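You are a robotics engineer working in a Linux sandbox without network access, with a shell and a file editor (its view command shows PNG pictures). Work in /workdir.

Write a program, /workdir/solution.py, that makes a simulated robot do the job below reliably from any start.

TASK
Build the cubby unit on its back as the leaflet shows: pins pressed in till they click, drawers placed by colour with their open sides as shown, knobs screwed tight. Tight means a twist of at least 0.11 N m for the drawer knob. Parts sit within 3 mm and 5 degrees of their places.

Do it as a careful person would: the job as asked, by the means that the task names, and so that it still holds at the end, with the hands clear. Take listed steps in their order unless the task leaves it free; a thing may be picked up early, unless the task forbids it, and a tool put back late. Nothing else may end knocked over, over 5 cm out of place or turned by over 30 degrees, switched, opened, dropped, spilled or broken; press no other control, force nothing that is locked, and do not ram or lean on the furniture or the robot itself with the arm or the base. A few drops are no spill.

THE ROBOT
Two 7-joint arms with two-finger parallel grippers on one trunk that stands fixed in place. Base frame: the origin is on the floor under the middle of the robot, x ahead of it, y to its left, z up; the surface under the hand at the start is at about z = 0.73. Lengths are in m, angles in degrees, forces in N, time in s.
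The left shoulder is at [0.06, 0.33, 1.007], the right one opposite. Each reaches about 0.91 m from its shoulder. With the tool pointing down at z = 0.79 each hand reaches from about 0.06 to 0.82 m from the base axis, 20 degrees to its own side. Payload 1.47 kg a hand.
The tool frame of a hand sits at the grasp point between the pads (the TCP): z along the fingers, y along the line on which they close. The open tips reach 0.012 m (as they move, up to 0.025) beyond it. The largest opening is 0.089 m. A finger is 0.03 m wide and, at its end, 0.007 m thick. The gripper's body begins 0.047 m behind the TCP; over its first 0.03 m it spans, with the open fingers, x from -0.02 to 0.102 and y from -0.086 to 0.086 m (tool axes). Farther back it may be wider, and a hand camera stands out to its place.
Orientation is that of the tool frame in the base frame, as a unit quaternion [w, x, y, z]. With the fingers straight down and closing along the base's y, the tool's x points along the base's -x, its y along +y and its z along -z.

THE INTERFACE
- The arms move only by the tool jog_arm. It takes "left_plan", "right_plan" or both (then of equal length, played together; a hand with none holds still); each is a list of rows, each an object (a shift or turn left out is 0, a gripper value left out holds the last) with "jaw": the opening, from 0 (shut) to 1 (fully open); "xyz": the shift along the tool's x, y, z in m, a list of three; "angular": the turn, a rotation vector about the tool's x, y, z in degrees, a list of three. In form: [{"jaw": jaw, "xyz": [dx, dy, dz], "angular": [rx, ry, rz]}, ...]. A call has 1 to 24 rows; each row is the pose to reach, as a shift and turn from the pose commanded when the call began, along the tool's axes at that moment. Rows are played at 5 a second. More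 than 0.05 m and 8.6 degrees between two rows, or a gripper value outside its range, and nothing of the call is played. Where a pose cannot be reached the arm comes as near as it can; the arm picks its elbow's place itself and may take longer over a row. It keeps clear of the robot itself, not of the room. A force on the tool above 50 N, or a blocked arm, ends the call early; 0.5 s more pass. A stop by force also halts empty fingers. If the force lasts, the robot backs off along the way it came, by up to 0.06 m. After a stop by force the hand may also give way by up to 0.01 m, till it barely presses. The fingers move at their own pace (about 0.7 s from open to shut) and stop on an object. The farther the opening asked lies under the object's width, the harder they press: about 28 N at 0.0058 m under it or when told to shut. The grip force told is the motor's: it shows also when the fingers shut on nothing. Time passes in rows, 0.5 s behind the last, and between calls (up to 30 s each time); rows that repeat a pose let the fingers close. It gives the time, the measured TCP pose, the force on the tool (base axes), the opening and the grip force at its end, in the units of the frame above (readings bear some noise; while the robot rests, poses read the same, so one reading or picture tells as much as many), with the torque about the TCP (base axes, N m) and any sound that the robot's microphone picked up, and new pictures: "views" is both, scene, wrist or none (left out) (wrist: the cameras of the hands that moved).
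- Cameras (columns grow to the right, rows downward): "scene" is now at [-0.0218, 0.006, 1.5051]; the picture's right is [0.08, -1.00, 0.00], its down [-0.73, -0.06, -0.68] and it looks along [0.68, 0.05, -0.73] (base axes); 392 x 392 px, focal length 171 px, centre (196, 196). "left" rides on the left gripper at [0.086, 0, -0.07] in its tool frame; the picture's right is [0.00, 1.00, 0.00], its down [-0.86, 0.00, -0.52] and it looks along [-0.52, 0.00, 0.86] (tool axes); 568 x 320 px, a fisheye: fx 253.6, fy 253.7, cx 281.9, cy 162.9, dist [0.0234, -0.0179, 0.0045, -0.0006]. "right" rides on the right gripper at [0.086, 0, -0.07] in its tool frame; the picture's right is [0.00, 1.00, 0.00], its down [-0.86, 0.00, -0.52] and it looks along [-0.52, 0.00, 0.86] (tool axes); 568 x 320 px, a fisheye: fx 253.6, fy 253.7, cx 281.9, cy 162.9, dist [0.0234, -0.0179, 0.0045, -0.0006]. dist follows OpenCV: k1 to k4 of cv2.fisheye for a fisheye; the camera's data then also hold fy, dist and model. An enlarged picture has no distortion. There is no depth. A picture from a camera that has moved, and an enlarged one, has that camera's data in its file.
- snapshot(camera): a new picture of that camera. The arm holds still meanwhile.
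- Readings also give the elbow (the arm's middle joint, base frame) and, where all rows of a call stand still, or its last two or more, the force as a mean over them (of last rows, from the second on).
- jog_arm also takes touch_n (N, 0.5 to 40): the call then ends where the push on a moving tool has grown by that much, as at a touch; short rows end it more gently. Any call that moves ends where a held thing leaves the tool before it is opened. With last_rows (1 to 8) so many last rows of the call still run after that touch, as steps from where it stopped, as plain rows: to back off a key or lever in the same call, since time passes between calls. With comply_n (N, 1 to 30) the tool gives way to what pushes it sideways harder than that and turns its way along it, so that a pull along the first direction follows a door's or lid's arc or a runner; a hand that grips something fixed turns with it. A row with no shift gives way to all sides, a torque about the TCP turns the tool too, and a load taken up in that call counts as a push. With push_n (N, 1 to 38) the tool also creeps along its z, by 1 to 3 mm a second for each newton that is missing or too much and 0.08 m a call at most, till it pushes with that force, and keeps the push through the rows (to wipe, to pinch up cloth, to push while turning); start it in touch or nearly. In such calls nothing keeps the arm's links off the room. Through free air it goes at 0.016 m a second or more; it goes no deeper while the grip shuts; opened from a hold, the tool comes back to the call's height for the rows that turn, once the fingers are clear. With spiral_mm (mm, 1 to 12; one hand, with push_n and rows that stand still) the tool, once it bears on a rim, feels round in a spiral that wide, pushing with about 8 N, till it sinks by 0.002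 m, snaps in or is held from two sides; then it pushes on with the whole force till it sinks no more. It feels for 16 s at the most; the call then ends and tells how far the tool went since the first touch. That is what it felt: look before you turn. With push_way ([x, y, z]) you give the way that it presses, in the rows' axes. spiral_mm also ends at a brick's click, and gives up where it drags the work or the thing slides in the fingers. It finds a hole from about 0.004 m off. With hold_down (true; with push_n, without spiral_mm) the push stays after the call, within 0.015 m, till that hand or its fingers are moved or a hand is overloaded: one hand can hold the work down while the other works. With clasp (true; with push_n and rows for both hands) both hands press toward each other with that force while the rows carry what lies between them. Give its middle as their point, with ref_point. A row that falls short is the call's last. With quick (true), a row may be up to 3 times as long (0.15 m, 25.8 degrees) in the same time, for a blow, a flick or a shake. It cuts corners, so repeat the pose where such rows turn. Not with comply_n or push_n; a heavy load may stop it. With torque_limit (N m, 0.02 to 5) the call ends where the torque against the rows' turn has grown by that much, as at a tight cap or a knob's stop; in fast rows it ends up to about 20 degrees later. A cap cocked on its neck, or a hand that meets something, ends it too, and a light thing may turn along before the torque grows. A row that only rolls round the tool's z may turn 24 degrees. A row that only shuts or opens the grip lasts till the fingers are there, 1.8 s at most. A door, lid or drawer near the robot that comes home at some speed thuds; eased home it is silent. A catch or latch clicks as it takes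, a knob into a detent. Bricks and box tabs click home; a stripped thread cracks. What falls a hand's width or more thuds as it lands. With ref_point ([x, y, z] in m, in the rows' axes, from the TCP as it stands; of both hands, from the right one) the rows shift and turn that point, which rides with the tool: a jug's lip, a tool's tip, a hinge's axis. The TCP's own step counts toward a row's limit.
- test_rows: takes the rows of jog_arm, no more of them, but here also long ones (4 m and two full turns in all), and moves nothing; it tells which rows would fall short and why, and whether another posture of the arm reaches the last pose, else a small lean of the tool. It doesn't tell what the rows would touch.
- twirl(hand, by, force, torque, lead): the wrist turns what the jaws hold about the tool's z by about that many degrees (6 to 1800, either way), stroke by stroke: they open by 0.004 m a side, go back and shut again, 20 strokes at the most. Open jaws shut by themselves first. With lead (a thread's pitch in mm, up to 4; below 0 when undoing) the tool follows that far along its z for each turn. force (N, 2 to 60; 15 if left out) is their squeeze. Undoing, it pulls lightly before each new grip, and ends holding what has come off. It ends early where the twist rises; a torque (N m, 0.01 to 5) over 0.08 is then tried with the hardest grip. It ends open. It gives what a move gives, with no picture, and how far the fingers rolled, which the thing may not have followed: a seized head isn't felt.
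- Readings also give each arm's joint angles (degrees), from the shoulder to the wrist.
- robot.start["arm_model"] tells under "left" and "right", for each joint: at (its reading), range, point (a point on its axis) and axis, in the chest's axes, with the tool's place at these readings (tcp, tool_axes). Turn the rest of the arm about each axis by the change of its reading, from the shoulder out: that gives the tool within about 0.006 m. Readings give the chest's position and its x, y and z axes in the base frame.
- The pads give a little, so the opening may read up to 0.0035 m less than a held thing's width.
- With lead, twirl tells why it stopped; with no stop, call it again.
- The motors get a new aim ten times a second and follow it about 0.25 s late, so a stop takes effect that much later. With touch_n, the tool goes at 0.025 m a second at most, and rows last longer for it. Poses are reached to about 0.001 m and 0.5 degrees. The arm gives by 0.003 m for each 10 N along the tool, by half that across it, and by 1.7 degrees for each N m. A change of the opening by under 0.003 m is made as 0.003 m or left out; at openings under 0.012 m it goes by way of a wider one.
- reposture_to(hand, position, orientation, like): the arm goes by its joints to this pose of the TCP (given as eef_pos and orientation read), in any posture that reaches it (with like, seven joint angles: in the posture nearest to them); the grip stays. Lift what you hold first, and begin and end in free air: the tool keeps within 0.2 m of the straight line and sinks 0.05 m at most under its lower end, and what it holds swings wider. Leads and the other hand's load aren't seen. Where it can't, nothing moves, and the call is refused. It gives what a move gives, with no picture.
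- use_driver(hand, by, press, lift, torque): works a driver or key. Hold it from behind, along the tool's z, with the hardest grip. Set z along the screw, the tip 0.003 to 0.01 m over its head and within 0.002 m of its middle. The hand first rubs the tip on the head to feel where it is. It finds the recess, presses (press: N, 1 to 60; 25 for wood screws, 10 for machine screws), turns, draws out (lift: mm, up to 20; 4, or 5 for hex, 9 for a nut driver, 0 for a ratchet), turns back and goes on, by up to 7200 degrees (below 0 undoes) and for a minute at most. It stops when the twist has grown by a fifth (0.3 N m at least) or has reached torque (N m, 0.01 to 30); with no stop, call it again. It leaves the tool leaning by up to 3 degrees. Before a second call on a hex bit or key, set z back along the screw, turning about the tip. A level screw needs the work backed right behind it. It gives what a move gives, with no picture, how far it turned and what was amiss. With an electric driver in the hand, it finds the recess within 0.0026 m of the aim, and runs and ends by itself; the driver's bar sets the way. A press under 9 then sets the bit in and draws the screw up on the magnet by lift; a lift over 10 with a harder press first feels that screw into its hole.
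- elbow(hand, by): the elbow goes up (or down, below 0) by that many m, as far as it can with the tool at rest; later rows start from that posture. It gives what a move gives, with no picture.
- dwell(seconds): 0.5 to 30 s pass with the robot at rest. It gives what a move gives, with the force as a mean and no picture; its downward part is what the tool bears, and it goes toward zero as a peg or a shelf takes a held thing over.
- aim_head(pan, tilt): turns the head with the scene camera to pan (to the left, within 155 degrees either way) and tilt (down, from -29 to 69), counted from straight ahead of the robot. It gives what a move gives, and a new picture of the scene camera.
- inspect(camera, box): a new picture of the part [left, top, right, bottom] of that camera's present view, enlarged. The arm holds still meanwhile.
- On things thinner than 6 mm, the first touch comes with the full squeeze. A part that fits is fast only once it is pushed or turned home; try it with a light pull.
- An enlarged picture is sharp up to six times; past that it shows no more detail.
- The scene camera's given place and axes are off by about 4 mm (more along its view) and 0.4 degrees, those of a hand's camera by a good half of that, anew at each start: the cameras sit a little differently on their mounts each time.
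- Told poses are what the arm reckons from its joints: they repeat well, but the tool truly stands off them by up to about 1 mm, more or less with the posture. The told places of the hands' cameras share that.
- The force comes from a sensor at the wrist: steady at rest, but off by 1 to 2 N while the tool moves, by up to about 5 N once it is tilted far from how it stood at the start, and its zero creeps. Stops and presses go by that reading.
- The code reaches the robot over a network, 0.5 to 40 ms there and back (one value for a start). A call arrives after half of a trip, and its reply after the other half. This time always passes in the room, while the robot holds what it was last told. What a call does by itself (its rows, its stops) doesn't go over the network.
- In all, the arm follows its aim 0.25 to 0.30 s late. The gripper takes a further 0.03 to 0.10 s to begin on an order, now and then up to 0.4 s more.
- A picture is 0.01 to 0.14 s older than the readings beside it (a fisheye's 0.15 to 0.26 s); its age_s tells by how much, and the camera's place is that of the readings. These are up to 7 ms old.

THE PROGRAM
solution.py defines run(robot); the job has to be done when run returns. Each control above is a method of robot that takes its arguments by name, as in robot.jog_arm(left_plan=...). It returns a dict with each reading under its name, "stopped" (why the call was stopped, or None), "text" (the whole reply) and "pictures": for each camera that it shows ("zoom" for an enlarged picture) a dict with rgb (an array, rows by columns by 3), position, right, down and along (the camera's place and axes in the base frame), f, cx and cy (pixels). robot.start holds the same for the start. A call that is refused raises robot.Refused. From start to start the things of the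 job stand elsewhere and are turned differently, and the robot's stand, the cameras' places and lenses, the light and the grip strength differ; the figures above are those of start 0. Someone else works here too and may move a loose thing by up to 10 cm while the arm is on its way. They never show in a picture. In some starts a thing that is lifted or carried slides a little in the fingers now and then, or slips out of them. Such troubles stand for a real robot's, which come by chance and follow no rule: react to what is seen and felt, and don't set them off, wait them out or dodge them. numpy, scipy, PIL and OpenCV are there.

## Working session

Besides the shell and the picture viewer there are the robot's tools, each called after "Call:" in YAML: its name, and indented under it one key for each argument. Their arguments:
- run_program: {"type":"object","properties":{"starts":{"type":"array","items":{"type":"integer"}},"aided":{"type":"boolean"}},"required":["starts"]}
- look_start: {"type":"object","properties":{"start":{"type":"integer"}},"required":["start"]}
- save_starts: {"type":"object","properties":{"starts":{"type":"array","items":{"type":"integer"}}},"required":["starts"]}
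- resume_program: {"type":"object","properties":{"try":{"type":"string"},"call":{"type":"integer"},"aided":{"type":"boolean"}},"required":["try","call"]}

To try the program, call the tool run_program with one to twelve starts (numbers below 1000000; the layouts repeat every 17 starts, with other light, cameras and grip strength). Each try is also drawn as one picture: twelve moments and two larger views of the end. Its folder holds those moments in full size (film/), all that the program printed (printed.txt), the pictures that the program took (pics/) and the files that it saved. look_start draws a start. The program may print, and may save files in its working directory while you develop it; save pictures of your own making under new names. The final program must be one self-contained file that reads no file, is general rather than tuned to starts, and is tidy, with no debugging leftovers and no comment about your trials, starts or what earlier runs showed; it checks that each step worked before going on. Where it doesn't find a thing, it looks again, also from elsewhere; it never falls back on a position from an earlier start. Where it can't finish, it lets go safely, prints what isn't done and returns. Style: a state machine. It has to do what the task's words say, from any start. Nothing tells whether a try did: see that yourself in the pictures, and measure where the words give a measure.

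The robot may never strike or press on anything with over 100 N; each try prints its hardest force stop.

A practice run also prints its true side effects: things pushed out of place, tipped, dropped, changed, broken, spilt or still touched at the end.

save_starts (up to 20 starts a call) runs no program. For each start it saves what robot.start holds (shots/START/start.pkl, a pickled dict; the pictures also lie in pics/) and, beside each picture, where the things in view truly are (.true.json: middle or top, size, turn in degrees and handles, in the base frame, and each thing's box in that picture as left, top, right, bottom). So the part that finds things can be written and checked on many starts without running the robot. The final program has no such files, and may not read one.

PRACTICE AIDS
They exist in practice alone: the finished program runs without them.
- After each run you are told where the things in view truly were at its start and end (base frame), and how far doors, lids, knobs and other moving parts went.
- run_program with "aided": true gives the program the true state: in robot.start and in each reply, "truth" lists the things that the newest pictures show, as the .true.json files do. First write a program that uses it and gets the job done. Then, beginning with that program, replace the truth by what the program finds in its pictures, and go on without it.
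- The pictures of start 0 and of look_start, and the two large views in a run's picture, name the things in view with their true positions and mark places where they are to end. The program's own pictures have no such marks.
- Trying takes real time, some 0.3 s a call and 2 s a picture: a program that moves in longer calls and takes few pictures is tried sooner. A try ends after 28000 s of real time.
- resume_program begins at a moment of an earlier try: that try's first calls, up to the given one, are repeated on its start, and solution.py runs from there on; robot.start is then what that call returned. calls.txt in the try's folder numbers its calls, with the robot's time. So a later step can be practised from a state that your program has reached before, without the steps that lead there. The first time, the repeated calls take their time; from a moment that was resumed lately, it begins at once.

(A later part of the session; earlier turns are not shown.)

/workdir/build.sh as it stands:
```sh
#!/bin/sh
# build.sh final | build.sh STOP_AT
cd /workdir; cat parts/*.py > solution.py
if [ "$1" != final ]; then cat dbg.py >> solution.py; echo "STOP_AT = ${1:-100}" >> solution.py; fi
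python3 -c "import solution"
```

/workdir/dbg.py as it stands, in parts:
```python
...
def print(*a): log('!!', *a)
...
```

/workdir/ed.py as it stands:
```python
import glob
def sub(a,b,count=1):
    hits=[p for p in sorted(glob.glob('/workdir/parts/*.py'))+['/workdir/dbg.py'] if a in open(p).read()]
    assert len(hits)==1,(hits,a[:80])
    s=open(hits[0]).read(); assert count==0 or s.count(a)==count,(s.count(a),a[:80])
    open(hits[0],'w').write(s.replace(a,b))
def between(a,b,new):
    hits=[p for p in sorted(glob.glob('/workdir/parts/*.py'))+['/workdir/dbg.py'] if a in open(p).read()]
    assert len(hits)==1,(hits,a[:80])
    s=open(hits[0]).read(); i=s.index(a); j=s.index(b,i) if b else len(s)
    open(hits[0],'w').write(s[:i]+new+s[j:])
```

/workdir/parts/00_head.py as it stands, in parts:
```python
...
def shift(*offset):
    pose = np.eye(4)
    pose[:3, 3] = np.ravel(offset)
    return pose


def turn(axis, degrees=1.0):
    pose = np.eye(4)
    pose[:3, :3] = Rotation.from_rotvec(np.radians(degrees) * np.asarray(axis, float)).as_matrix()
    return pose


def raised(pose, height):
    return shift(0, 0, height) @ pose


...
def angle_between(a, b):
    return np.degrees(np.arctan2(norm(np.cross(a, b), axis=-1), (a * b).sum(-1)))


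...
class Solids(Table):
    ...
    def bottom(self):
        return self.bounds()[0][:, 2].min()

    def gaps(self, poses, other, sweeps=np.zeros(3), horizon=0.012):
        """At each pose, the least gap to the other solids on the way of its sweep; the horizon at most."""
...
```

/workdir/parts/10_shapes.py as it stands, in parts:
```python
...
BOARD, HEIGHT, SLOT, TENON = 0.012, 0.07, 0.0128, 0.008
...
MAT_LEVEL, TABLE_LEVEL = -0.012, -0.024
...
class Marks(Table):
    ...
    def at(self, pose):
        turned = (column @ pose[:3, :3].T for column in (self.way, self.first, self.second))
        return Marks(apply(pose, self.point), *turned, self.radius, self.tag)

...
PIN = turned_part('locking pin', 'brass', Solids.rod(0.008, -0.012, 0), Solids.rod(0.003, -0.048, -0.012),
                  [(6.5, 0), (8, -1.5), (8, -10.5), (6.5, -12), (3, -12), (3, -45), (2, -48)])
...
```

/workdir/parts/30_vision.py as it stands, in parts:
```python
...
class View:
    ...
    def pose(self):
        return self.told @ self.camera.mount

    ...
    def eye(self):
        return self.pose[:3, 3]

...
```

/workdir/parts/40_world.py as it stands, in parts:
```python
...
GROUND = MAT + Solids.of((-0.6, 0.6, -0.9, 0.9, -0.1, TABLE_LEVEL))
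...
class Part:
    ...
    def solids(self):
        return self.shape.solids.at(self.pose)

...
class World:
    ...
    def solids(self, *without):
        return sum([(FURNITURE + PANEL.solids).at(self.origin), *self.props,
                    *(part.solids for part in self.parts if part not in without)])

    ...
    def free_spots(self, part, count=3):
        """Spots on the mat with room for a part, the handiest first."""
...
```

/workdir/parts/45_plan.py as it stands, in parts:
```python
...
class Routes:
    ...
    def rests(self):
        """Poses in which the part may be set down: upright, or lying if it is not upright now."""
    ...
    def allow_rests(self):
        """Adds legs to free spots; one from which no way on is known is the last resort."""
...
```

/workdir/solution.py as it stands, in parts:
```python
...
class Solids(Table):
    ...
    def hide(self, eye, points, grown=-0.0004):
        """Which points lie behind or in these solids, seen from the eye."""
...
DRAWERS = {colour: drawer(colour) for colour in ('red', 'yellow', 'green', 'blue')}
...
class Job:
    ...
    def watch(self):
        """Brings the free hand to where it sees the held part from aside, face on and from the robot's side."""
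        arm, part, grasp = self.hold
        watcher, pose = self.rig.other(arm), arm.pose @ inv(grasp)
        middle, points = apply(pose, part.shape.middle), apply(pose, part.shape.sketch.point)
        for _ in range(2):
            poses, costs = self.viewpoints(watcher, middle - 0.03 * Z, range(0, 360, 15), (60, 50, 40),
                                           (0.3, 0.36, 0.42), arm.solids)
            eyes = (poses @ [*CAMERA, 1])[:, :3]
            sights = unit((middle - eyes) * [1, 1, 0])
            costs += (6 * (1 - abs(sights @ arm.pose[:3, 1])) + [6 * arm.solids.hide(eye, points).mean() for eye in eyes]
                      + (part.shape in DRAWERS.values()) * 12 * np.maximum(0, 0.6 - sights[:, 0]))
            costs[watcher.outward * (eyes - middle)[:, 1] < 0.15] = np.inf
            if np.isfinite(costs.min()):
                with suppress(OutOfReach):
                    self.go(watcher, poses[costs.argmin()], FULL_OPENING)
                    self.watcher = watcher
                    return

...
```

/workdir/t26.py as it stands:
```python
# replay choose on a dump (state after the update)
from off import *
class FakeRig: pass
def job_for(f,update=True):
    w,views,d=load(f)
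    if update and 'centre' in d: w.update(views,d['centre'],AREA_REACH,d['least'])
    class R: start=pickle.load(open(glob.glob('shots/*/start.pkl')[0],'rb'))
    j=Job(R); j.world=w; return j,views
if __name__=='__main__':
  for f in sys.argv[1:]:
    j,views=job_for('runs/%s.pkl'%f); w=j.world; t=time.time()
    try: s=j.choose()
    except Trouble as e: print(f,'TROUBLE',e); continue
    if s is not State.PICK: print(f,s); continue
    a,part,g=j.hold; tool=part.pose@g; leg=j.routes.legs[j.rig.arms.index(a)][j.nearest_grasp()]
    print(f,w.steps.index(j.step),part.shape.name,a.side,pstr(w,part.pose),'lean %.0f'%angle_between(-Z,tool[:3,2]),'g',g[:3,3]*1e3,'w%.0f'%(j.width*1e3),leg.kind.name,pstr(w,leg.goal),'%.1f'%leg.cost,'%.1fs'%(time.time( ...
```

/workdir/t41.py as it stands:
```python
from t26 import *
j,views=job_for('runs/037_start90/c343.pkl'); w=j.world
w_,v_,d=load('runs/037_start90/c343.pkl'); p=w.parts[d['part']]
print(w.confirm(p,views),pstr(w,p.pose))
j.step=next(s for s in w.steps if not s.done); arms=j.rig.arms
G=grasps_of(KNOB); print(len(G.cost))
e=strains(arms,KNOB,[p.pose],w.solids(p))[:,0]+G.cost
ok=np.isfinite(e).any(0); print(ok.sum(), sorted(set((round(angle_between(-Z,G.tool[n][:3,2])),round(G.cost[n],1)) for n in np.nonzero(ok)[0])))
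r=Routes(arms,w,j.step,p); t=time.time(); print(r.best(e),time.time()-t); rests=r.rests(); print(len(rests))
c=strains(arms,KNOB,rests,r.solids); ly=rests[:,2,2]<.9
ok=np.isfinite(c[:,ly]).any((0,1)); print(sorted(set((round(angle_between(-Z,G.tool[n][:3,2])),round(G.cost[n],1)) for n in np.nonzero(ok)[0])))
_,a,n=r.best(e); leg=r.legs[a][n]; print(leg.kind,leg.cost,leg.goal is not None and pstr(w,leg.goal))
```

```bash
cd /workdir && python3 - <<'E'
from ed import *
between('''        upright = self.part.pose[2, 2] > 0.85
''','''        poses = [spot @ turn(Z, degrees) @ attitude''','''        uprightness = self.part.pose[2, 2]
        attitudes = [np.eye(4)] * (self.shape is not PIN)
        if self.shape.is_round:
            spins = self.shape.symmetry[:6 if uprightness < -0.85 else self.shape is PIN or uprightness < 0.85]
            attitudes += [turn(Y, 83) @ spin for spin in spins]
        elif uprightness < 0.85:
            attitudes += ([turn(X, 90), turn(X, -90)] if self.shape.size[1] == BOARD
                          else [turn(Y, 90) @ turn(Z, degrees) for degrees in (0, 90, 180, 270)])
''')
E
python3 t41.py
```

```text
True [-121.7 -147.1  -11.9] y-180 t180.0
1728
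80 [(120, 1.5), (135, 1.5), (150, 0.0), (150, 1.5), (165, 0.0), (165, 1.5), (180, 0.0), (180, 0.7), (180, 1.5), (180, 2.2)]
(inf, 0, 0) 14.040103673934937
180
[(30, 1.5), (30, 2.2), (45, 1.5), (45, 2.2), (60, 0.0), (60, 0.7), (60, 1.5), (60, 2.2), (75, 0.0), (75, 0.7), (75, 1.5), (75, 2.2), (90, 0.0), (90, 0.7), (90, 1.5), (90, 2.2), (105, 0.0), (105, 0.7), (105, 1.5), (105, 2.2), (120, 1.5), (120, 2.2), (135, 1.5), (135, 2.2)]
State.FIT 0.7356298698964794 [ 32.   66.7 102. ] y60 t0.0
```

```bash
cd /workdir && cat >> t41.py <<'E'
desc=lambda n:(round(angle_between(-Z,G.tool[n][:3,2])),(G.tool[n][:3,3]*1e3).round(0).tolist(),round(G.tool[n][2,0],1),G.cost[n])
A=np.nonzero(np.isfinite(e).any(0))[0]; B=np.nonzero(ok)[0]
print('entry',[desc(n) for n in A if desc(n)[0]<140]); print('rest',[desc(n) for n in B if desc(n)[0]>110][:8])
E
python3 t41.py | tail -2
```

```text
entry [(135, [8.0, 0.0, -34.0], 0.7, 1.5), (135, [-4.0, -7.0, -34.0], -0.7, 1.5), (120, [-7.0, -11.0, -31.0], -0.9, 1.5), (135, [-0.0, -8.0, -34.0], -0.7, 1.5), (135, [4.0, -7.0, -34.0], -0.7, 1.5), (135, [8.0, -0.0, -34.0], -0.7, 1.5), (135, [7.0, 4.0, -34.0], -0.7, 1.5), (120, [11.0, 7.0, -31.0], -0.9, 1.5)]
rest [(120, [-23.0, 0.0, -14.0], -0.9, 1.5), (120, [20.0, 12.0, -14.0], 0.9, 1.5), (135, [19.0, 11.0, -20.0], 0.7, 1.5), (120, [12.0, 20.0, -14.0], 0.9, 1.5), (135, [11.0, 19.0, -20.0], 0.7, 1.5), (120, [0.0, 23.0, -14.0], 0.9, 1.5), (135, [0.0, 22.0, -20.0], 0.7, 1.5), (120, [-12.0, 20.0, -14.0], 0.9, 1.5)]
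```

```bash
cd /workdir && python3 - <<'E'
from ed import *
between('''    def rests(self):''','''    def allow_rests(self):''','''    def rests(self):
        """Poses in which the part may be set down: upright, or lying if it is not upright now.

        A round part that stands on its head is let go just over the mat, as the fingers then reach past it.
        """
        upright, on_head = self.part.pose[2, 2] > 0.85, self.part.pose[2, 2] < -0.85 and self.shape.is_round
        attitudes = [np.eye(4)] * (self.shape is not PIN and not on_head)
        if self.shape is PIN or not upright:
            attitudes += ([turn(Y, 83) @ spin for spin in self.shape.symmetry[:6 if on_head else 1]]
                          if self.shape.is_round
                          else [turn(X, 90), turn(X, -90)] if self.shape.size[1] == BOARD
                          else [turn(Y, 90) @ turn(Z, degrees) for degrees in (0, 90, 180, 270)])
        poses = [spot @ turn(Z, degrees) @ attitude @ shift(-self.shape.middle)
                 for spot in self.world.free_spots(self.part) for attitude in attitudes
                 for degrees in range(0, 360, 45 if attitude[2, 2] < 1 else 30)]
        level = self.world.origin[2, 3] + MAT_LEVEL + 0.008 * on_head
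        poses = np.array([raised(pose, level - self.shape.solids.at(pose).bottom()) for pose in poses])
        return poses[self.shape.solids.gaps(poses, self.solids[len(GROUND):]) > 0.006] if len(poses) else poses

''')
E
python3 t41.py | tail -8; cat mkres2.py; grep -n "knob" runs/037_start90/log.txt | sed -n 5,24p | cut -c1-220; grep -n "SURVEY\|update" runs/037_start90/log.txt | tail -60 | head -12
```

```text
1728
80 [(120, 1.5), (135, 1.5), (150, 0.0), (150, 1.5), (165, 0.0), (165, 1.5), (180, 0.0), (180, 0.7), (180, 1.5), (180, 2.2)]
(77.18573412948822, 0, 554) 8.7334885597229
144
[(30, 0.0), (30, 0.7), (30, 1.5), (30, 2.2), (45, 0.0), (45, 0.7), (45, 1.5), (45, 2.2), (60, 0.0), (60, 0.7), (60, 1.5), (60, 2.2), (75, 0.0), (75, 0.7), (75, 1.5), (75, 2.2), (90, 0.0), (90, 0.7), (90, 1.5), (90, 2.2), (105, 0.0), (105, 0.7), (105, 1.5), (105, 2.2), (120, 0.0), (120, 0.7), (120, 1.5), (120, 2.2), (135, 0.0), (135, 0.7), (135, 1.5), (135, 2.2)]
State.SET_DOWN 59.82322481250326 [-120.   174.1    9.3] y12 t83.0
entry [(135, [8.0, 0.0, -34.0], 0.7, 1.5), (135, [-4.0, -7.0, -34.0], -0.7, 1.5), (120, [-7.0, -11.0, -31.0], -0.9, 1.5), (135, [-0.0, -8.0, -34.0], -0.7, 1.5), (135, [4.0, -7.0, -34.0], -0.7, 1.5), (135, [8.0, -0.0, -34.0], -0.7, 1.5), (135, [7.0, 4.0, -34.0], -0.7, 1.5), (120, [11.0, 7.0, -31.0], -0.9, 1.5)]
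rest [(120, [23.0, 0.0, -14.0], 0.9, 1.5), (135, [22.0, 0.0, -20.0], 0.7, 1.5), (135, [-22.0, 0.0, -20.0], -0.7, 1.5), (120, [-18.0, 0.0, -22.0], -0.9, 0.0), (120, [-23.0, 0.0, -14.0], -0.9, 1.5), (120, [-13.0, 0.0, -31.0], -0.9, 1.5), (120, [16.0, 9.0, -22.0], 0.9, 0.0), (120, [11.0, 7.0, -31.0], 0.9, 1.5)]
# mkres2.py RUN uNNN STOP 'extra python' : builds a solution that resumes after that update
from off import *
import base64
run,u,stop,extra=sys.argv[1:5]
w,views,d=load('runs/%s/%s.pkl'%(run,u))
if u[0]=='u': w.update(views,d['centre'],AREA_REACH,d['least'])
d=dict(origin=w.origin, props=[p.columns for p in w.props], colours=w.colours, parts=[(p.shape.name, p.pose, p.slack) for p in w.parts],
       steps=[(w.parts.index(s.part) if s.part in w.parts else None, s.fast) for s in w.steps], cams={k:(c.mount,c.wood) for k,c in d['cams'].items()})
start=pickle.load(open('shots/%s/start.pkl'%run.split('start')[1],'rb'))
start['pictures']={k:dict(p,rgb=p['rgb'].shape) for k,p in start['pictures'].items()}
os.system('./build.sh %s'%stop)
open('solution.py','a').write('RESUME = %r\n%s\n'%(base64.b64encode(pickle.dumps((d,start))),extra))
350:1395.3 STEP 16 knob right [-137.  -414.6   10. ] y0 t0.0 lean 0 roll 7 g [ 0.   0.  14.9] w24 FIT 0.2 cpu 0.6
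352:1406.8   confirm knob [211] True 0.54>0.56 d [-0.   0.2  0. ] rot 0.0 [-137.  -414.4   10. ] y0 t0.0 
356:1419.6   confirm knob [212, 213] True 0.25>0.37 d [ 0.6 -1.1  0.8] rot 0.3 [-31.  -64.7 140.4] y-0 t0.4 
360:1424.5   confirm knob [214, 215] True 0.36>0.39 d [-0.  -0.5  0.2] rot 0.1 [-30.2 -68.  116. ] y-0 t0.5 
369:1593.3   confirm knob [216, 217] True 0.37>0.41 d [-0.3 -0.3  0.4] rot 0.2 [-31.3 -66.7 102.4] y0 t0.2 
370:1593.3 STEP 17 knob right [ -70.5 -189.3   10.1] y0 t0.0 lean 0 roll -88 g [ 0.   0.  14.9] w24 FIT 0.2 cpu 0.4
373:1606.4   confirm knob [218] True 0.41>0.54 d [-0.8  0.1  0. ] rot 0.0 [ -71.3 -189.1   10.1] y0 t0.0 ERR[-0.1  0.   0.2] ty-114.0 tt0
382:1636.0     + knob 0.47 [ -17.5 -148.9   10.1] y0 t0.0 ERR[ 0.7 -0.8  0.3] ty-10.0 tt180
384:1656.5 STEP 17 knob right [-108.5 -245.9   10. ] y0 t0.0 lean 0 roll 8 g [ 0.   0.  14.9] w24 FIT 0.2 cpu 0.6
386:1660.7   confirm knob [227] True 0.53>0.56 d [-0.1  0.4  0. ] rot 0.0 [-108.6 -245.5   10. ] y0 t0.0 ERR[ 0.5 -0.3  0.1] ty50.0 tt0
390:1673.4   confirm knob [228, 229] True 0.24>0.37 d [-0.2 -1.5  1. ] rot 1.1 [ 31.6 -67.6 141.7] y0 t0.8 ERR[-0.3 -0.5  1. ] ty79.0 tt0
399:1823.8   confirm knob [230, 231] True 0.51>0.54 d [-0.1 -0.   0.5] rot 0.1 [ 32.2 -66.  102.5] y0 t0.1 ERR[ 0.3 -0.2  0.8] ty80.0 tt0
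400:1823.8 STEP 18 knob right [-129.4 -291.5   10.1] y0 t0.0 lean 0 roll -16 g [0.  0.  8.9] w24 FIT 0.7 cpu 0.4
402:1831.0   confirm knob [232] True 0.54>0.57 d [-0.4 -0.1  0. ] rot 0.0 [-129.7 -291.6   10.1] y0 t0.0 
406:1844.8   confirm knob [233, 234] True 0.36>0.36 d [0.1 0.2 0.9] rot 0.0 [ 32.   -0.4 140.9] y0 t0.1 
415:1996.2   confirm knob [235, 236] True 0.40>0.44 d [0.  0.2 0.5] rot 0.1 [ 31.9   0.5 102.5] y0 t0.0 
416:1996.2 STEP 19 knob left [ -19.2 -149.1   10.1] y0 t0.0 lean 0 roll -43 g [ -0.  -10.    8.9] w24 FIT 0.7 cpu 0.3
418:2008.1   confirm knob [237] True 0.36>0.56 d [  0.6   0.5 -22. ] rot 180.0 [ -18.6 -148.7  -11.9] y-180 t180.0 ERR[-0.   0.4  0.3] ty-10.0 tt180
419:2008.1 !! CHOOSE: there is no knob that a hand can take
425:2039.8     + knob 0.41 [ -18.  -148.9   10.1] y0 t0.0 ERR[0.6 0.1 0.3] ty-10.0 tt180
564:2877.1 SURVEY #1665
565:2895.5   update [362, 363, 364, 365] [ 166.5 -289.    19.9] y0 t0.0 cpu 0 missing {}
566:2895.5   update [362, 363, 364, 365] [ 166.5 -289.    19.9] y0 t0.0 cpu 4 missing {}
569:2919.2   update [366, 367, 368, 369] [ 0. -0. 60.] y0 t0.0 cpu 1 missing {}
575:2925.4 SURVEY #1699
576:2939.3   update [371, 372, 373, 374] [ 127.1 -287.1   19.9] y0 t0.0 cpu 0 missing {}
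577:2939.3   update [371, 372, 373, 374] [ 127.1 -287.1   19.9] y0 t0.0 cpu 3 missing {}
580:2962.2   update [375, 376, 377, 378] [ 0. -0. 60.] y0 t0.0 cpu 1 missing {}
586:2968.4 SURVEY #1731
588:2985.6   update [380, 381, 382, 383] [ 127.2 -286.9   19.9] y0 t0.0 cpu 0 missing {}
589:2985.6   update [380, 381, 382, 383] [ 127.2 -286.9   19.9] y0 t0.0 cpu 3 missing {}
592:3009.1   update [384, 385, 386, 387] [ 0. -0. 60.] y0 t0.0 cpu 1 missing {}
```

```bash
cd /workdir && python3 - <<'E'
from ed import *
sub('''        attitudes = [np.eye(4)] * (self.shape is not PIN and not on_head)''','''        attitudes = [np.eye(4)] * (self.shape is not PIN)''')
E
python3 t41.py | sed -n 4,7p | cut -c1-100; sed -n 414,419p runs/037_start90/log.txt | cut -c1-150; ls shots
```

```text
(41.75586137729423, 1, 554) 13.70926284790039
180
[(30, 0.0), (30, 0.7), (30, 1.5), (30, 2.2), (45, 0.0), (45, 0.7), (45, 1.5), (45, 2.2), (60, 0.0), 
State.SET_DOWN 23.476271675793836 [ -44.2 -195.8    9.5] y-123 t83.0
1996.2   align [0.7 0.4] -0.01 aside [ 1.6 -0.3 -0.8] eye [-49. 301. 288.]
1996.2   confirm knob [235, 236] True 0.40>0.44 d [0.  0.2 0.5] rot 0.1 [ 31.9   0.5 102.5] y0 t0.0 
1996.2 STEP 19 knob left [ -19.2 -149.1   10.1] y0 t0.0 lean 0 roll -43 g [ -0.  -10.    8.9] w24 FIT 0.7 cpu 0.3
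1996.2 PICK #1125
2008.1   confirm knob [237] True 0.36>0.56 d [  0.6   0.5 -22. ] rot 180.0 [ -18.6 -148.7  -11.9] y-180 t180.0 ERR[-0.   0.4  0.3] ty-10.0 tt180
2008.1 !! CHOOSE: there is no knob that a hand can take
0
1
10
11
12
13
14
15
16
2
3
30
31
33
34
4
44
5
51
52
53
54
55
56
58
59
6
7
72
74
78
79
8
9
```

Call:
save_starts:
  starts: [90]

```text
shots/90: start.pkl, pics/000_scene.true.json, pics/000_right.true.json, pics/000_left.true.json
```

```bash
cd /workdir && python3 mkres2.py 037_start90 c237 100 'MAX_TROUBLES = 10' && sed -n '1120,1128p' runs/037_start90/calls.txt | cut -c1-140
```

```text
1120 1967.5 s jog_arm
1121 1993.7 s twirl
1122 1995.0 s jog_arm
1123 1996.2 s jog_arm
1124 1996.2 s inspect
1125 1996.3 s inspect
1126 1997.5 s test_rows
1127 2000.8 s jog_arm
1128 2000.9 s test_rows
```

Call:
resume_program:
  try: "037_start90"
  call: 1125
  aided: true

```text
start 90: the program ran to its end; ended at 2631 s after 292 calls; force stops 0; side effects: none; picture: runs/039_start90/film.png
truly, at the start (base frame, m): side panel middle [0.34, 0.32, 0.781], turned 0.0 degrees; side panel middle [0.4, 0.32, 0.781], turned 0.0 degrees; shelf board middle [0.46, 0.35, 0.777], turned -90.0 degrees; shelf board middle [0.52, 0.35, 0.777], turned -90.0 degrees; shelf board middle [0.58, 0.35, 0.777], turned -90.0 degrees; divider middle [0.33, 0.145, 0.781], turned 0.0 degrees; divider middle [0.33, 0.05, 0.781], turned 0.0 degrees; divider middle [0.33, -0.045, 0.781], turned 0.0 degrees; small red drawer middle [0.565, -0.276, 0.786], turned 99.0 degrees; small yellow drawer middle [0.482, -0.265, 0.786], turned -107.0 degrees; small blue drawer middle [0.595, -0.156, 0.786], turned -72.0 degrees; small green drawer middle [0.484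, -0.136, 0.786], turned 147.0 degrees; drawer knob middle [0.42, -0.14, 0.753], turned -114.0 degrees; locking pin middle [0.291, -0.162, 0.766], turned 17.0 degrees; drawer knob middle [0.382, -0.196, 0.753], turned 50.0 degrees; locking pin middle [0.33, -0.193, 0.77], turned -90.0 degrees
truly, at the end (base frame, m): side panel middle [0.488, -0.051, 0.785], turned 90.0 degrees; side panel middle [0.49, 0.15, 0.785], turned 90.0 degrees; shelf board middle [0.425, 0.05, 0.789], turned 89.0 degrees; shelf board middle [0.489, 0.049, 0.789], turned -90.0 degrees; shelf board middle [0.553, 0.049, 0.789], turned 90.0 degrees; divider middle [0.521, 0.016, 0.785], turned 90.0 degrees; divider middle [0.522, 0.083, 0.785], turned 89.0 degrees; divider middle [0.457, 0.017, 0.785], turned 90.0 degrees; small red drawer middle [0.521, 0.116, 0.798], turned -89.0 degrees; small yellow drawer middle [0.521, 0.049, 0.798], turned -91.0 degrees; small blue drawer middle [0.52, -0.017, 0.798], turned -91.0 degrees; small green drawer middle [0.456, -0.017, 0.798], turned -91.0 degrees; drawer knob middle [0.521, 0.116, 0.845], turned 165.0 degrees; locking pin middle [0.554, 0.149, 0.812], turned 107.0 degrees; drawer knob middle [0.52, -0.017, 0.845], turned 79.0 degrees; locking pin middle [0.424, -0.05, 0.812], turned 109.0 degrees
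done 20 troubles 1
```

```bash
cd /workdir && cut -c1-210 runs/039_start90/log.txt
```

```text
1996.3 STEP 19 knob left [ -19.2 -149.1   10.1] y0 t0.0 lean 0 roll -43 g [ -0.  -10.    8.9] w24 FIT 0.7 cpu 0.6
1996.3 PICK #0
2007.6   confirm knob [0] True 0.31>0.57 d [  1.    0.4 -22. ] rot 180.0 [ -18.2 -148.8  -11.9] y-180 t180.0 ERR[0.4 0.3 0.3] ty-10.0 tt180
2007.6 !! CHOOSE: there is no knob that a hand can take
2007.6 RECOVER #6
2023.7 SURVEY #8
2041.1    #19 reposture_to {'like': [29.26991323091693, 0.0, 0.0, 110.0, 0.0, 70.0, 0.08182679527820369]}  [] tcp [  38.8 -116.9  300.3] w88.9 [28.6, 20.3, 1.0, 74.9, -0.6, 93.0, 0.3]
2047.6   update [1, 2, 3, 4] [ -18.1 -148.8   19.9] y0 t0.0 cpu 0 missing {}
2047.6   update [1, 2, 3, 4] [ -18.1 -148.8   19.9] y0 t0.0 cpu 3 missing {}
2047.6     + knob 0.43 [ -18.2 -149.1   10.1] y0 t0.0 ERR[ 0.4 -0.1  0.3] ty-10.0 tt180
2067.4   update [5, 6, 7, 8] [-0.  0. 60.] y0 t0.0 cpu 1 missing {}
2067.4 STEP 19 knob left [ -18.5 -148.8   10.1] y0 t0.0 lean 0 roll -43 g [ -0.  -10.    8.9] w24 FIT 0.7 cpu 0.3
2067.4 PICK #38
2073.2   confirm knob [9] True 0.31>0.54 d [ -0.    0.1 -22. ] rot 180.0 [ -18.5 -148.8  -11.9] y-180 t180.0 ERR[0.  0.3 0.3] ty-10.0 tt180
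2073.2 PUSH knob [ -18.5 -148.8  -11.9] y-180 t180.0 right [  43.5 -157.    17.9] y0 t160.0 > [ -98.5 -157.2   18. ] y0 t160.0 -1.7 cpu 17.1
2073.2 SHOVE #41
2104.4    #49 jog_arm {'touch_n': 10} stopped in row 10 (right hand): touch [] tcp [   7.9 -156.5   18.8] w0.0
2106.4 SURVEY #51
2123.3   update [10, 11, 12, 13] [-160.5 -148.9   19.9] y0 t0.0 cpu 0 missing {}
2123.3   update [10, 11, 12, 13] [-160.5 -148.9   19.9] y0 t0.0 cpu 3 missing {}
2123.3     + knob 0.40 [ -22.2 -149.1   10.1] y0 t0.0 ERR[-0.6 -0.1  0.3] ty-12.0 tt180
2135.8    #71 reposture_to {'like': [44.089098431055056, 0.0, 0.0, 110.0, 0.0, 70.0, -98.87629501501769]}  [] tcp [-52.6 -40.4 339.6] w88.9 [44.2, 2.4, -0.2, 94.0, -8.1, 82.4, -97.8]
2146.4   confirm knob [14, 15, 16, 17] True 0.26>0.46 d [-4.6 -1.4 -0.1] rot 3.9 [-35.6 -67.8 101.9] y-10 t3.9 
2146.4   update [14, 15, 16, 17] [-0.  0. 60.] y0 t0.0 cpu 1 missing {}
2146.4 STEP 19 knob left [ -22.7 -149.1   10.1] y0 t0.0 lean 0 roll -43 g [ -0.  -10.    8.9] w24 FIT 0.7 cpu 0.4
2146.4 PICK #80
2152.6   confirm knob [18] True 0.31>0.53 d [  0.9   0.2 -22. ] rot 180.0 [ -21.8 -148.9  -11.9] y-180 t180.0 ERR[-0.2  0.1  0.3] ty-12.0 tt180
2152.6 PUSH knob [ -21.8 -148.9  -11.9] y-180 t180.0 right [  12.2 -157.2   17.9] y90 t160.0 > [-101.8 -157.3   18. ] y90 t160.0 -0.8 cpu 16.5
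2152.6 SHOVE #83
2189.1 SURVEY #94
2193.0    #96 reposture_to {'like': [18.630167568517056, 0.0, 0.0, 110.0, 0.0, 70.0, -71.38306295055548]}  [] tcp [ -97.2 -183.1  193.1] w0.0 [0.5, -20.8, 19.8, 142.6, 32.1, 54.7, -89.1]
2206.0   update [19, 20, 21, 22] [-135.8 -149.    19.9] y0 t0.0 cpu 0 missing {}
2206.0   update [19, 20, 21, 22] [-135.8 -149.    19.9] y0 t0.0 cpu 3 missing {}
2206.0     + knob 0.48 [-123.  -149.2   10.1] y0 t0.0 ERR[ 0.5 -0.   0.3] ty-15.0 tt180
2220.7    #114 reposture_to {'like': [44.021101370549694, 0.0, 0.0, 110.0, 0.0, 70.0, -98.99331551268227]}  [] tcp [-53.2 -39.1 340. ] w88.5 [65.5, 2.2, -22.1, 94.3, -7.1, 82.2, -98.7]
2231.5   update [23, 24, 25, 26] [-0.  0. 60.] y0 t0.0 cpu 1 missing {}
2231.5 STEP 19 knob left [-123.  -149.2   10.1] y0 t0.0 lean 0 roll -96 g [ 0.   0.  14.9] w24 FIT 0.2 cpu 0.3
2231.5 PICK #123
2239.0   confirm knob [27] True 0.24>0.52 d [ -1.1  -0.  -22. ] rot 180.0 [-124.2 -149.2  -11.9] y-180 t180.0 ERR[-0.6 -0.1  0.3] ty-15.0 tt180
2239.0 STEP 19 knob right [-124.2 -149.2  -11.9] y-180 t180.0 lean 60 roll -102 g [ 11.4   6.6 -31.1] w24 SET_DOWN 23.7 cpu 15.2
2239.0 PICK #127
2258.6    #129 reposture_to {'like': [54.34800420820723, 0.0, 0.0, 110.0, 0.0, 70.0, -95.69378749169842]}  [] tcp [-124.1 -149.6  158.2] w38.2 [52.1, 14.0, 2.6, 108.6, -1.0, 57.4, -94.9]
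2268.8   confirm knob [28] True 0.33>0.60 d [ 1.2 -1.2 -0. ] rot 0.0 [-122.9 -150.4  -11.9] y-180 t180.0 ERR[ 0.7 -1.3  0.2] ty-15.0 tt180
2276.3   leg SET_DOWN [ -44.2 -195.8    9.5] y-123 t83.0 23.7
2276.3 SET_DOWN #141
2279.7   confirm knob [29, 30] True 0.32>0.54 d [-0.2 -0.3  1.4] rot 1.3 [ -43.7 -196.3   41. ] y135 t84.3 ERR[-1.5  1.1  0.6] ty69.0 tt84
2283.6    #147 jog_arm {'touch_n': 4} stopped in row 6 (right hand): touch [] tcp [ -21.2 -219.3   17. ] w23.8
2285.7 SURVEY #149
2303.2   update [31, 32, 33, 34] [ -40.2 -200.7   19.9] y0 t0.0 cpu 0 missing {}
2303.2   update [31, 32, 33, 34] [ -40.2 -200.7   19.9] y0 t0.0 cpu 3 missing {}
2303.2     + knob 0.47 [ -43.3 -196.2    1.1] y135 t87.2 ERR[-0.3 -0.   1. ] ty45.0 tt90
2323.0   update [35, 36, 37, 38] [-0.  0. 60.] y0 t0.0 cpu 1 missing {}
2323.0 STEP 19 knob right [ -43.3 -196.2    1.1] y135 t87.2 lean 3 roll -68 g [-20.9   0.  -12. ] w24 SET_DOWN 24.3 cpu 5.7
2323.0 PICK #176
2332.2   confirm knob [39] True 0.42>0.56 d [ 0.3 -0.4 -1.4] rot 4.1 [ -43.  -196.6   -0.3] y-48 t91.3 ERR[ 0.1 -0.4  0. ] ty45.0 tt90
2339.7   leg SET_DOWN [ -44.2 -195.8    1.5] y135 t83.0 24.3
2339.7 SET_DOWN #185
2340.9   confirm knob [40, 41] True 0.33>0.49 d [-0.8  0.7  1. ] rot 0.8 [ -45.2 -194.9   32.2] y135 t82.0 ERR[-0.   0.5  0.5] ty75.0 tt81
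2344.8    #191 jog_arm {'touch_n': 4} stopped in row 7 (right hand): touch [] tcp [ -33.  -206.9   19.8] w23.8
2346.9 SURVEY #193
2364.2   update [42, 43, 44, 45] [ -39.6 -200.3   19.9] y0 t0.0 cpu 0 missing {}
2364.2   update [42, 43, 44, 45] [ -39.6 -200.3   19.9] y0 t0.0 cpu 3 missing {}
2364.2     + knob 0.45 [ -44.5 -199.4    2.7] y140 t74.3 ERR[-1.   0.9  1.2] ty76.0 tt75
2377.1    #213 reposture_to {'like': [43.97512916713084, 0.0, 0.0, 110.0, 0.0, 70.0, -98.990263275626]}  [] tcp [-51.8 -38.5 339.6] w88.9 [62.1, 2.5, -18.9, 94.0, -7.0, 82.4, -98.9]
2387.7   update [46, 47, 48, 49] [-0.  0. 60.] y0 t0.0 cpu 1 missing {}
2387.7 STEP 19 knob right [ -44.5 -199.4    2.7] y140 t74.3 lean 14 roll 107 g [-18.1   0.    4.5] w24 SET_DOWN 14.6 cpu 5.7
2387.7 PICK #222
2400.3   confirm knob [50] True 0.38>0.50 d [ 0.4 -0.9  0. ] rot 2.0 [ -44.1 -200.3    2.7] y139 t76.1 ERR[-0.6 -0.2  1.4] ty76.0 tt75
2407.8   leg SET_DOWN [  80.  -220.    10.1] y30 t0.0 14.6
2407.8 SET_DOWN #232
2412.4   confirm knob [51, 52] True 0.60>0.60 d [-0.4 -0.6  0.3] rot 0.1 [  80.1 -220.9   40.8] y0 t0.1 ERR[ 0.6 -1.  -2. ] ty10.0 tt1
2416.4    #238 jog_arm {'touch_n': 4} stopped in row 7 (right hand): touch [] tcp [  64.3 -227.8   13.2] w24.2
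2418.5 STEP 19 knob right [  79.7 -219.4   10.1] y0 t0.0 lean 0 roll -107 g [ 0.   0.  14.9] w24 FIT 1.1 cpu 0.3
2418.5 PICK #240
2423.1    #242 reposture_to {'like': [2.8755645238187673, 0.0, 0.0, 110.0, 0.0, 70.0, -27.01565596510619]}  [] tcp [   8.8 -260.6  110.7] w38.2 [-38.3, 24.0, 38.5, 162.7, -23.2, -55.1, -16.6]
2427.6   confirm knob [53] True 0.43>0.58 d [-0.8 -0.2 -0. ] rot 0.0 [  78.9 -219.6   10.1] y0 t0.0 ERR[ 0.4 -0.7  0.3] ty10.0 tt0
2435.2   leg FIT [ 32.   66.7 102. ] y150 t0.0 1.1
2435.2 FIT #251
2445.2   align [-1.9 -1.2] -0.40 aside [ 0.7 -0.5 -0.5] eye [-126.  337.  287.]
2445.2   confirm knob [54, 55] True 0.35>0.40 d [ 0.  -0.3 -1.3] rot 0.5 [ 34.3  68.  138.6] y0 t0.6 ERR[ 0.6 -0.6  0.9] ty161.0 tt0
2445.2   confirm red drawer [54, 55] True 0.48>0.49 d [ 0.1  0.4 -0. ] rot 0.0 [32.1 67.1 80. ] y-90 t0.0 ERR[ 0.4 -1.4  0.8] ty-91.0 tt0
2449.6    #260 jog_arm {'touch_n': 4} stopped in row 6 (right hand): touch [] tcp [ 31.7  67.4 125.4] w23.8
2449.6 FASTEN #260
2476.1    #261 twirl {'by': 360, 'lead': 1.0}  [] tcp [ 31.7  67.2 125.1] w35.5
2526.5    #264 twirl {'by': 720, 'lead': 1.0, 'torque': 0.16}  [] tcp [ 32.4  66.5 111. ] w35.1
2567.4    #267 twirl {'by': 720, 'lead': 1.0, 'torque': 0.16}  [] tcp [ 31.   67.3 111.4] w35.1
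2600.4    #271 twirl {'by': 720, 'lead': 1.0, 'torque': 0.16} the twist at the wrist rose to the torque asked for [] tcp [ 31.3  67.3 111.4] w35.1
2602.4   align [-0.4  0.7] -0.11 aside [0.5 0.9 0.2] eye [-125.  339.  288.]
2602.4   confirm knob [56, 57] True 0.43>0.46 d [-0.3 -0.1  0.5] rot 0.1 [ 31.8  67.  102.5] y1 t0.2 ERR[0.8 0.1 0.8] ty165.0 tt0
2602.4 REVIEW #275
2620.2    #283 reposture_to {'like': [44.25219627599479, 0.0, 0.0, 110.0, 0.0, 70.0, -98.92899899185484]}  [] tcp [-51.7 -39.4 339.9] w88.9 [51.9, 2.1, -8.0, 94.3, -7.8, 82.5, -98.2]
2630.8   update [58, 59, 60, 61] [-0.  0. 60.] y1 t0.0 cpu 1 missing {}
2630.8 FINISH #292
2630.8 !! The cubby unit is built.
```

```bash
cd /workdir && python3 - <<'E'
from ed import *
sub('''            costs += (6 * (1 - abs(sights @ arm.pose[:3, 1])) + [6 * arm.solids.hide(eye, points).mean() for eye in eyes]
                      + (part.shape in DRAWERS.values()) * 12 * np.maximum(0, 0.6 - sights[:, 0]))
''','''            hidden = np.array([arm.solids.hide(eye, points).mean() for eye in eyes])
            costs += (6 * (1 - abs(sights @ arm.pose[:3, 1]) + hidden)
                      + (part.shape in DRAWERS.values()) * 12 * np.maximum(0, 0.6 - sights[:, 0]))
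''')
E
./build.sh final; awk 'length>120{print FILENAME": "FNR": "length}' solution.py; python3 -m pyflakes solution.py 2>&1 | head; python3 - <<'E'
import re,ast
s=open('/workdir/solution.py').read(); t=ast.parse(s)
names=set()
for n in ast.walk(t):
    if isinstance(n,(ast.FunctionDef,ast.ClassDef)): names.add(n.name)
    if isinstance(n,ast.Name) and isinstance(n.ctx,ast.Store): names.add(n.id)
    if isinstance(n,ast.Attribute) and isinstance(n.ctx,ast.Store): names.add(n.attr)
    if isinstance(n,ast.arg): names.add(n.arg)
print([n for n in sorted(names) if len(re.findall(r'\b'+n+r'\b',s))<2])
E
wc -l solution.py
```

```text
python3.13: No module named pyflakes
['__add__', '__getitem__', '__len__', '__radd__', 'calibrate', 'check', 'choose', 'fasten', 'find_kit', 'finish', 'hand_over', 'pick', 'read_leaflet', 'recover', 'review', 'route', 'set_down', 'shove', 'survey']
2137 solution.py
```

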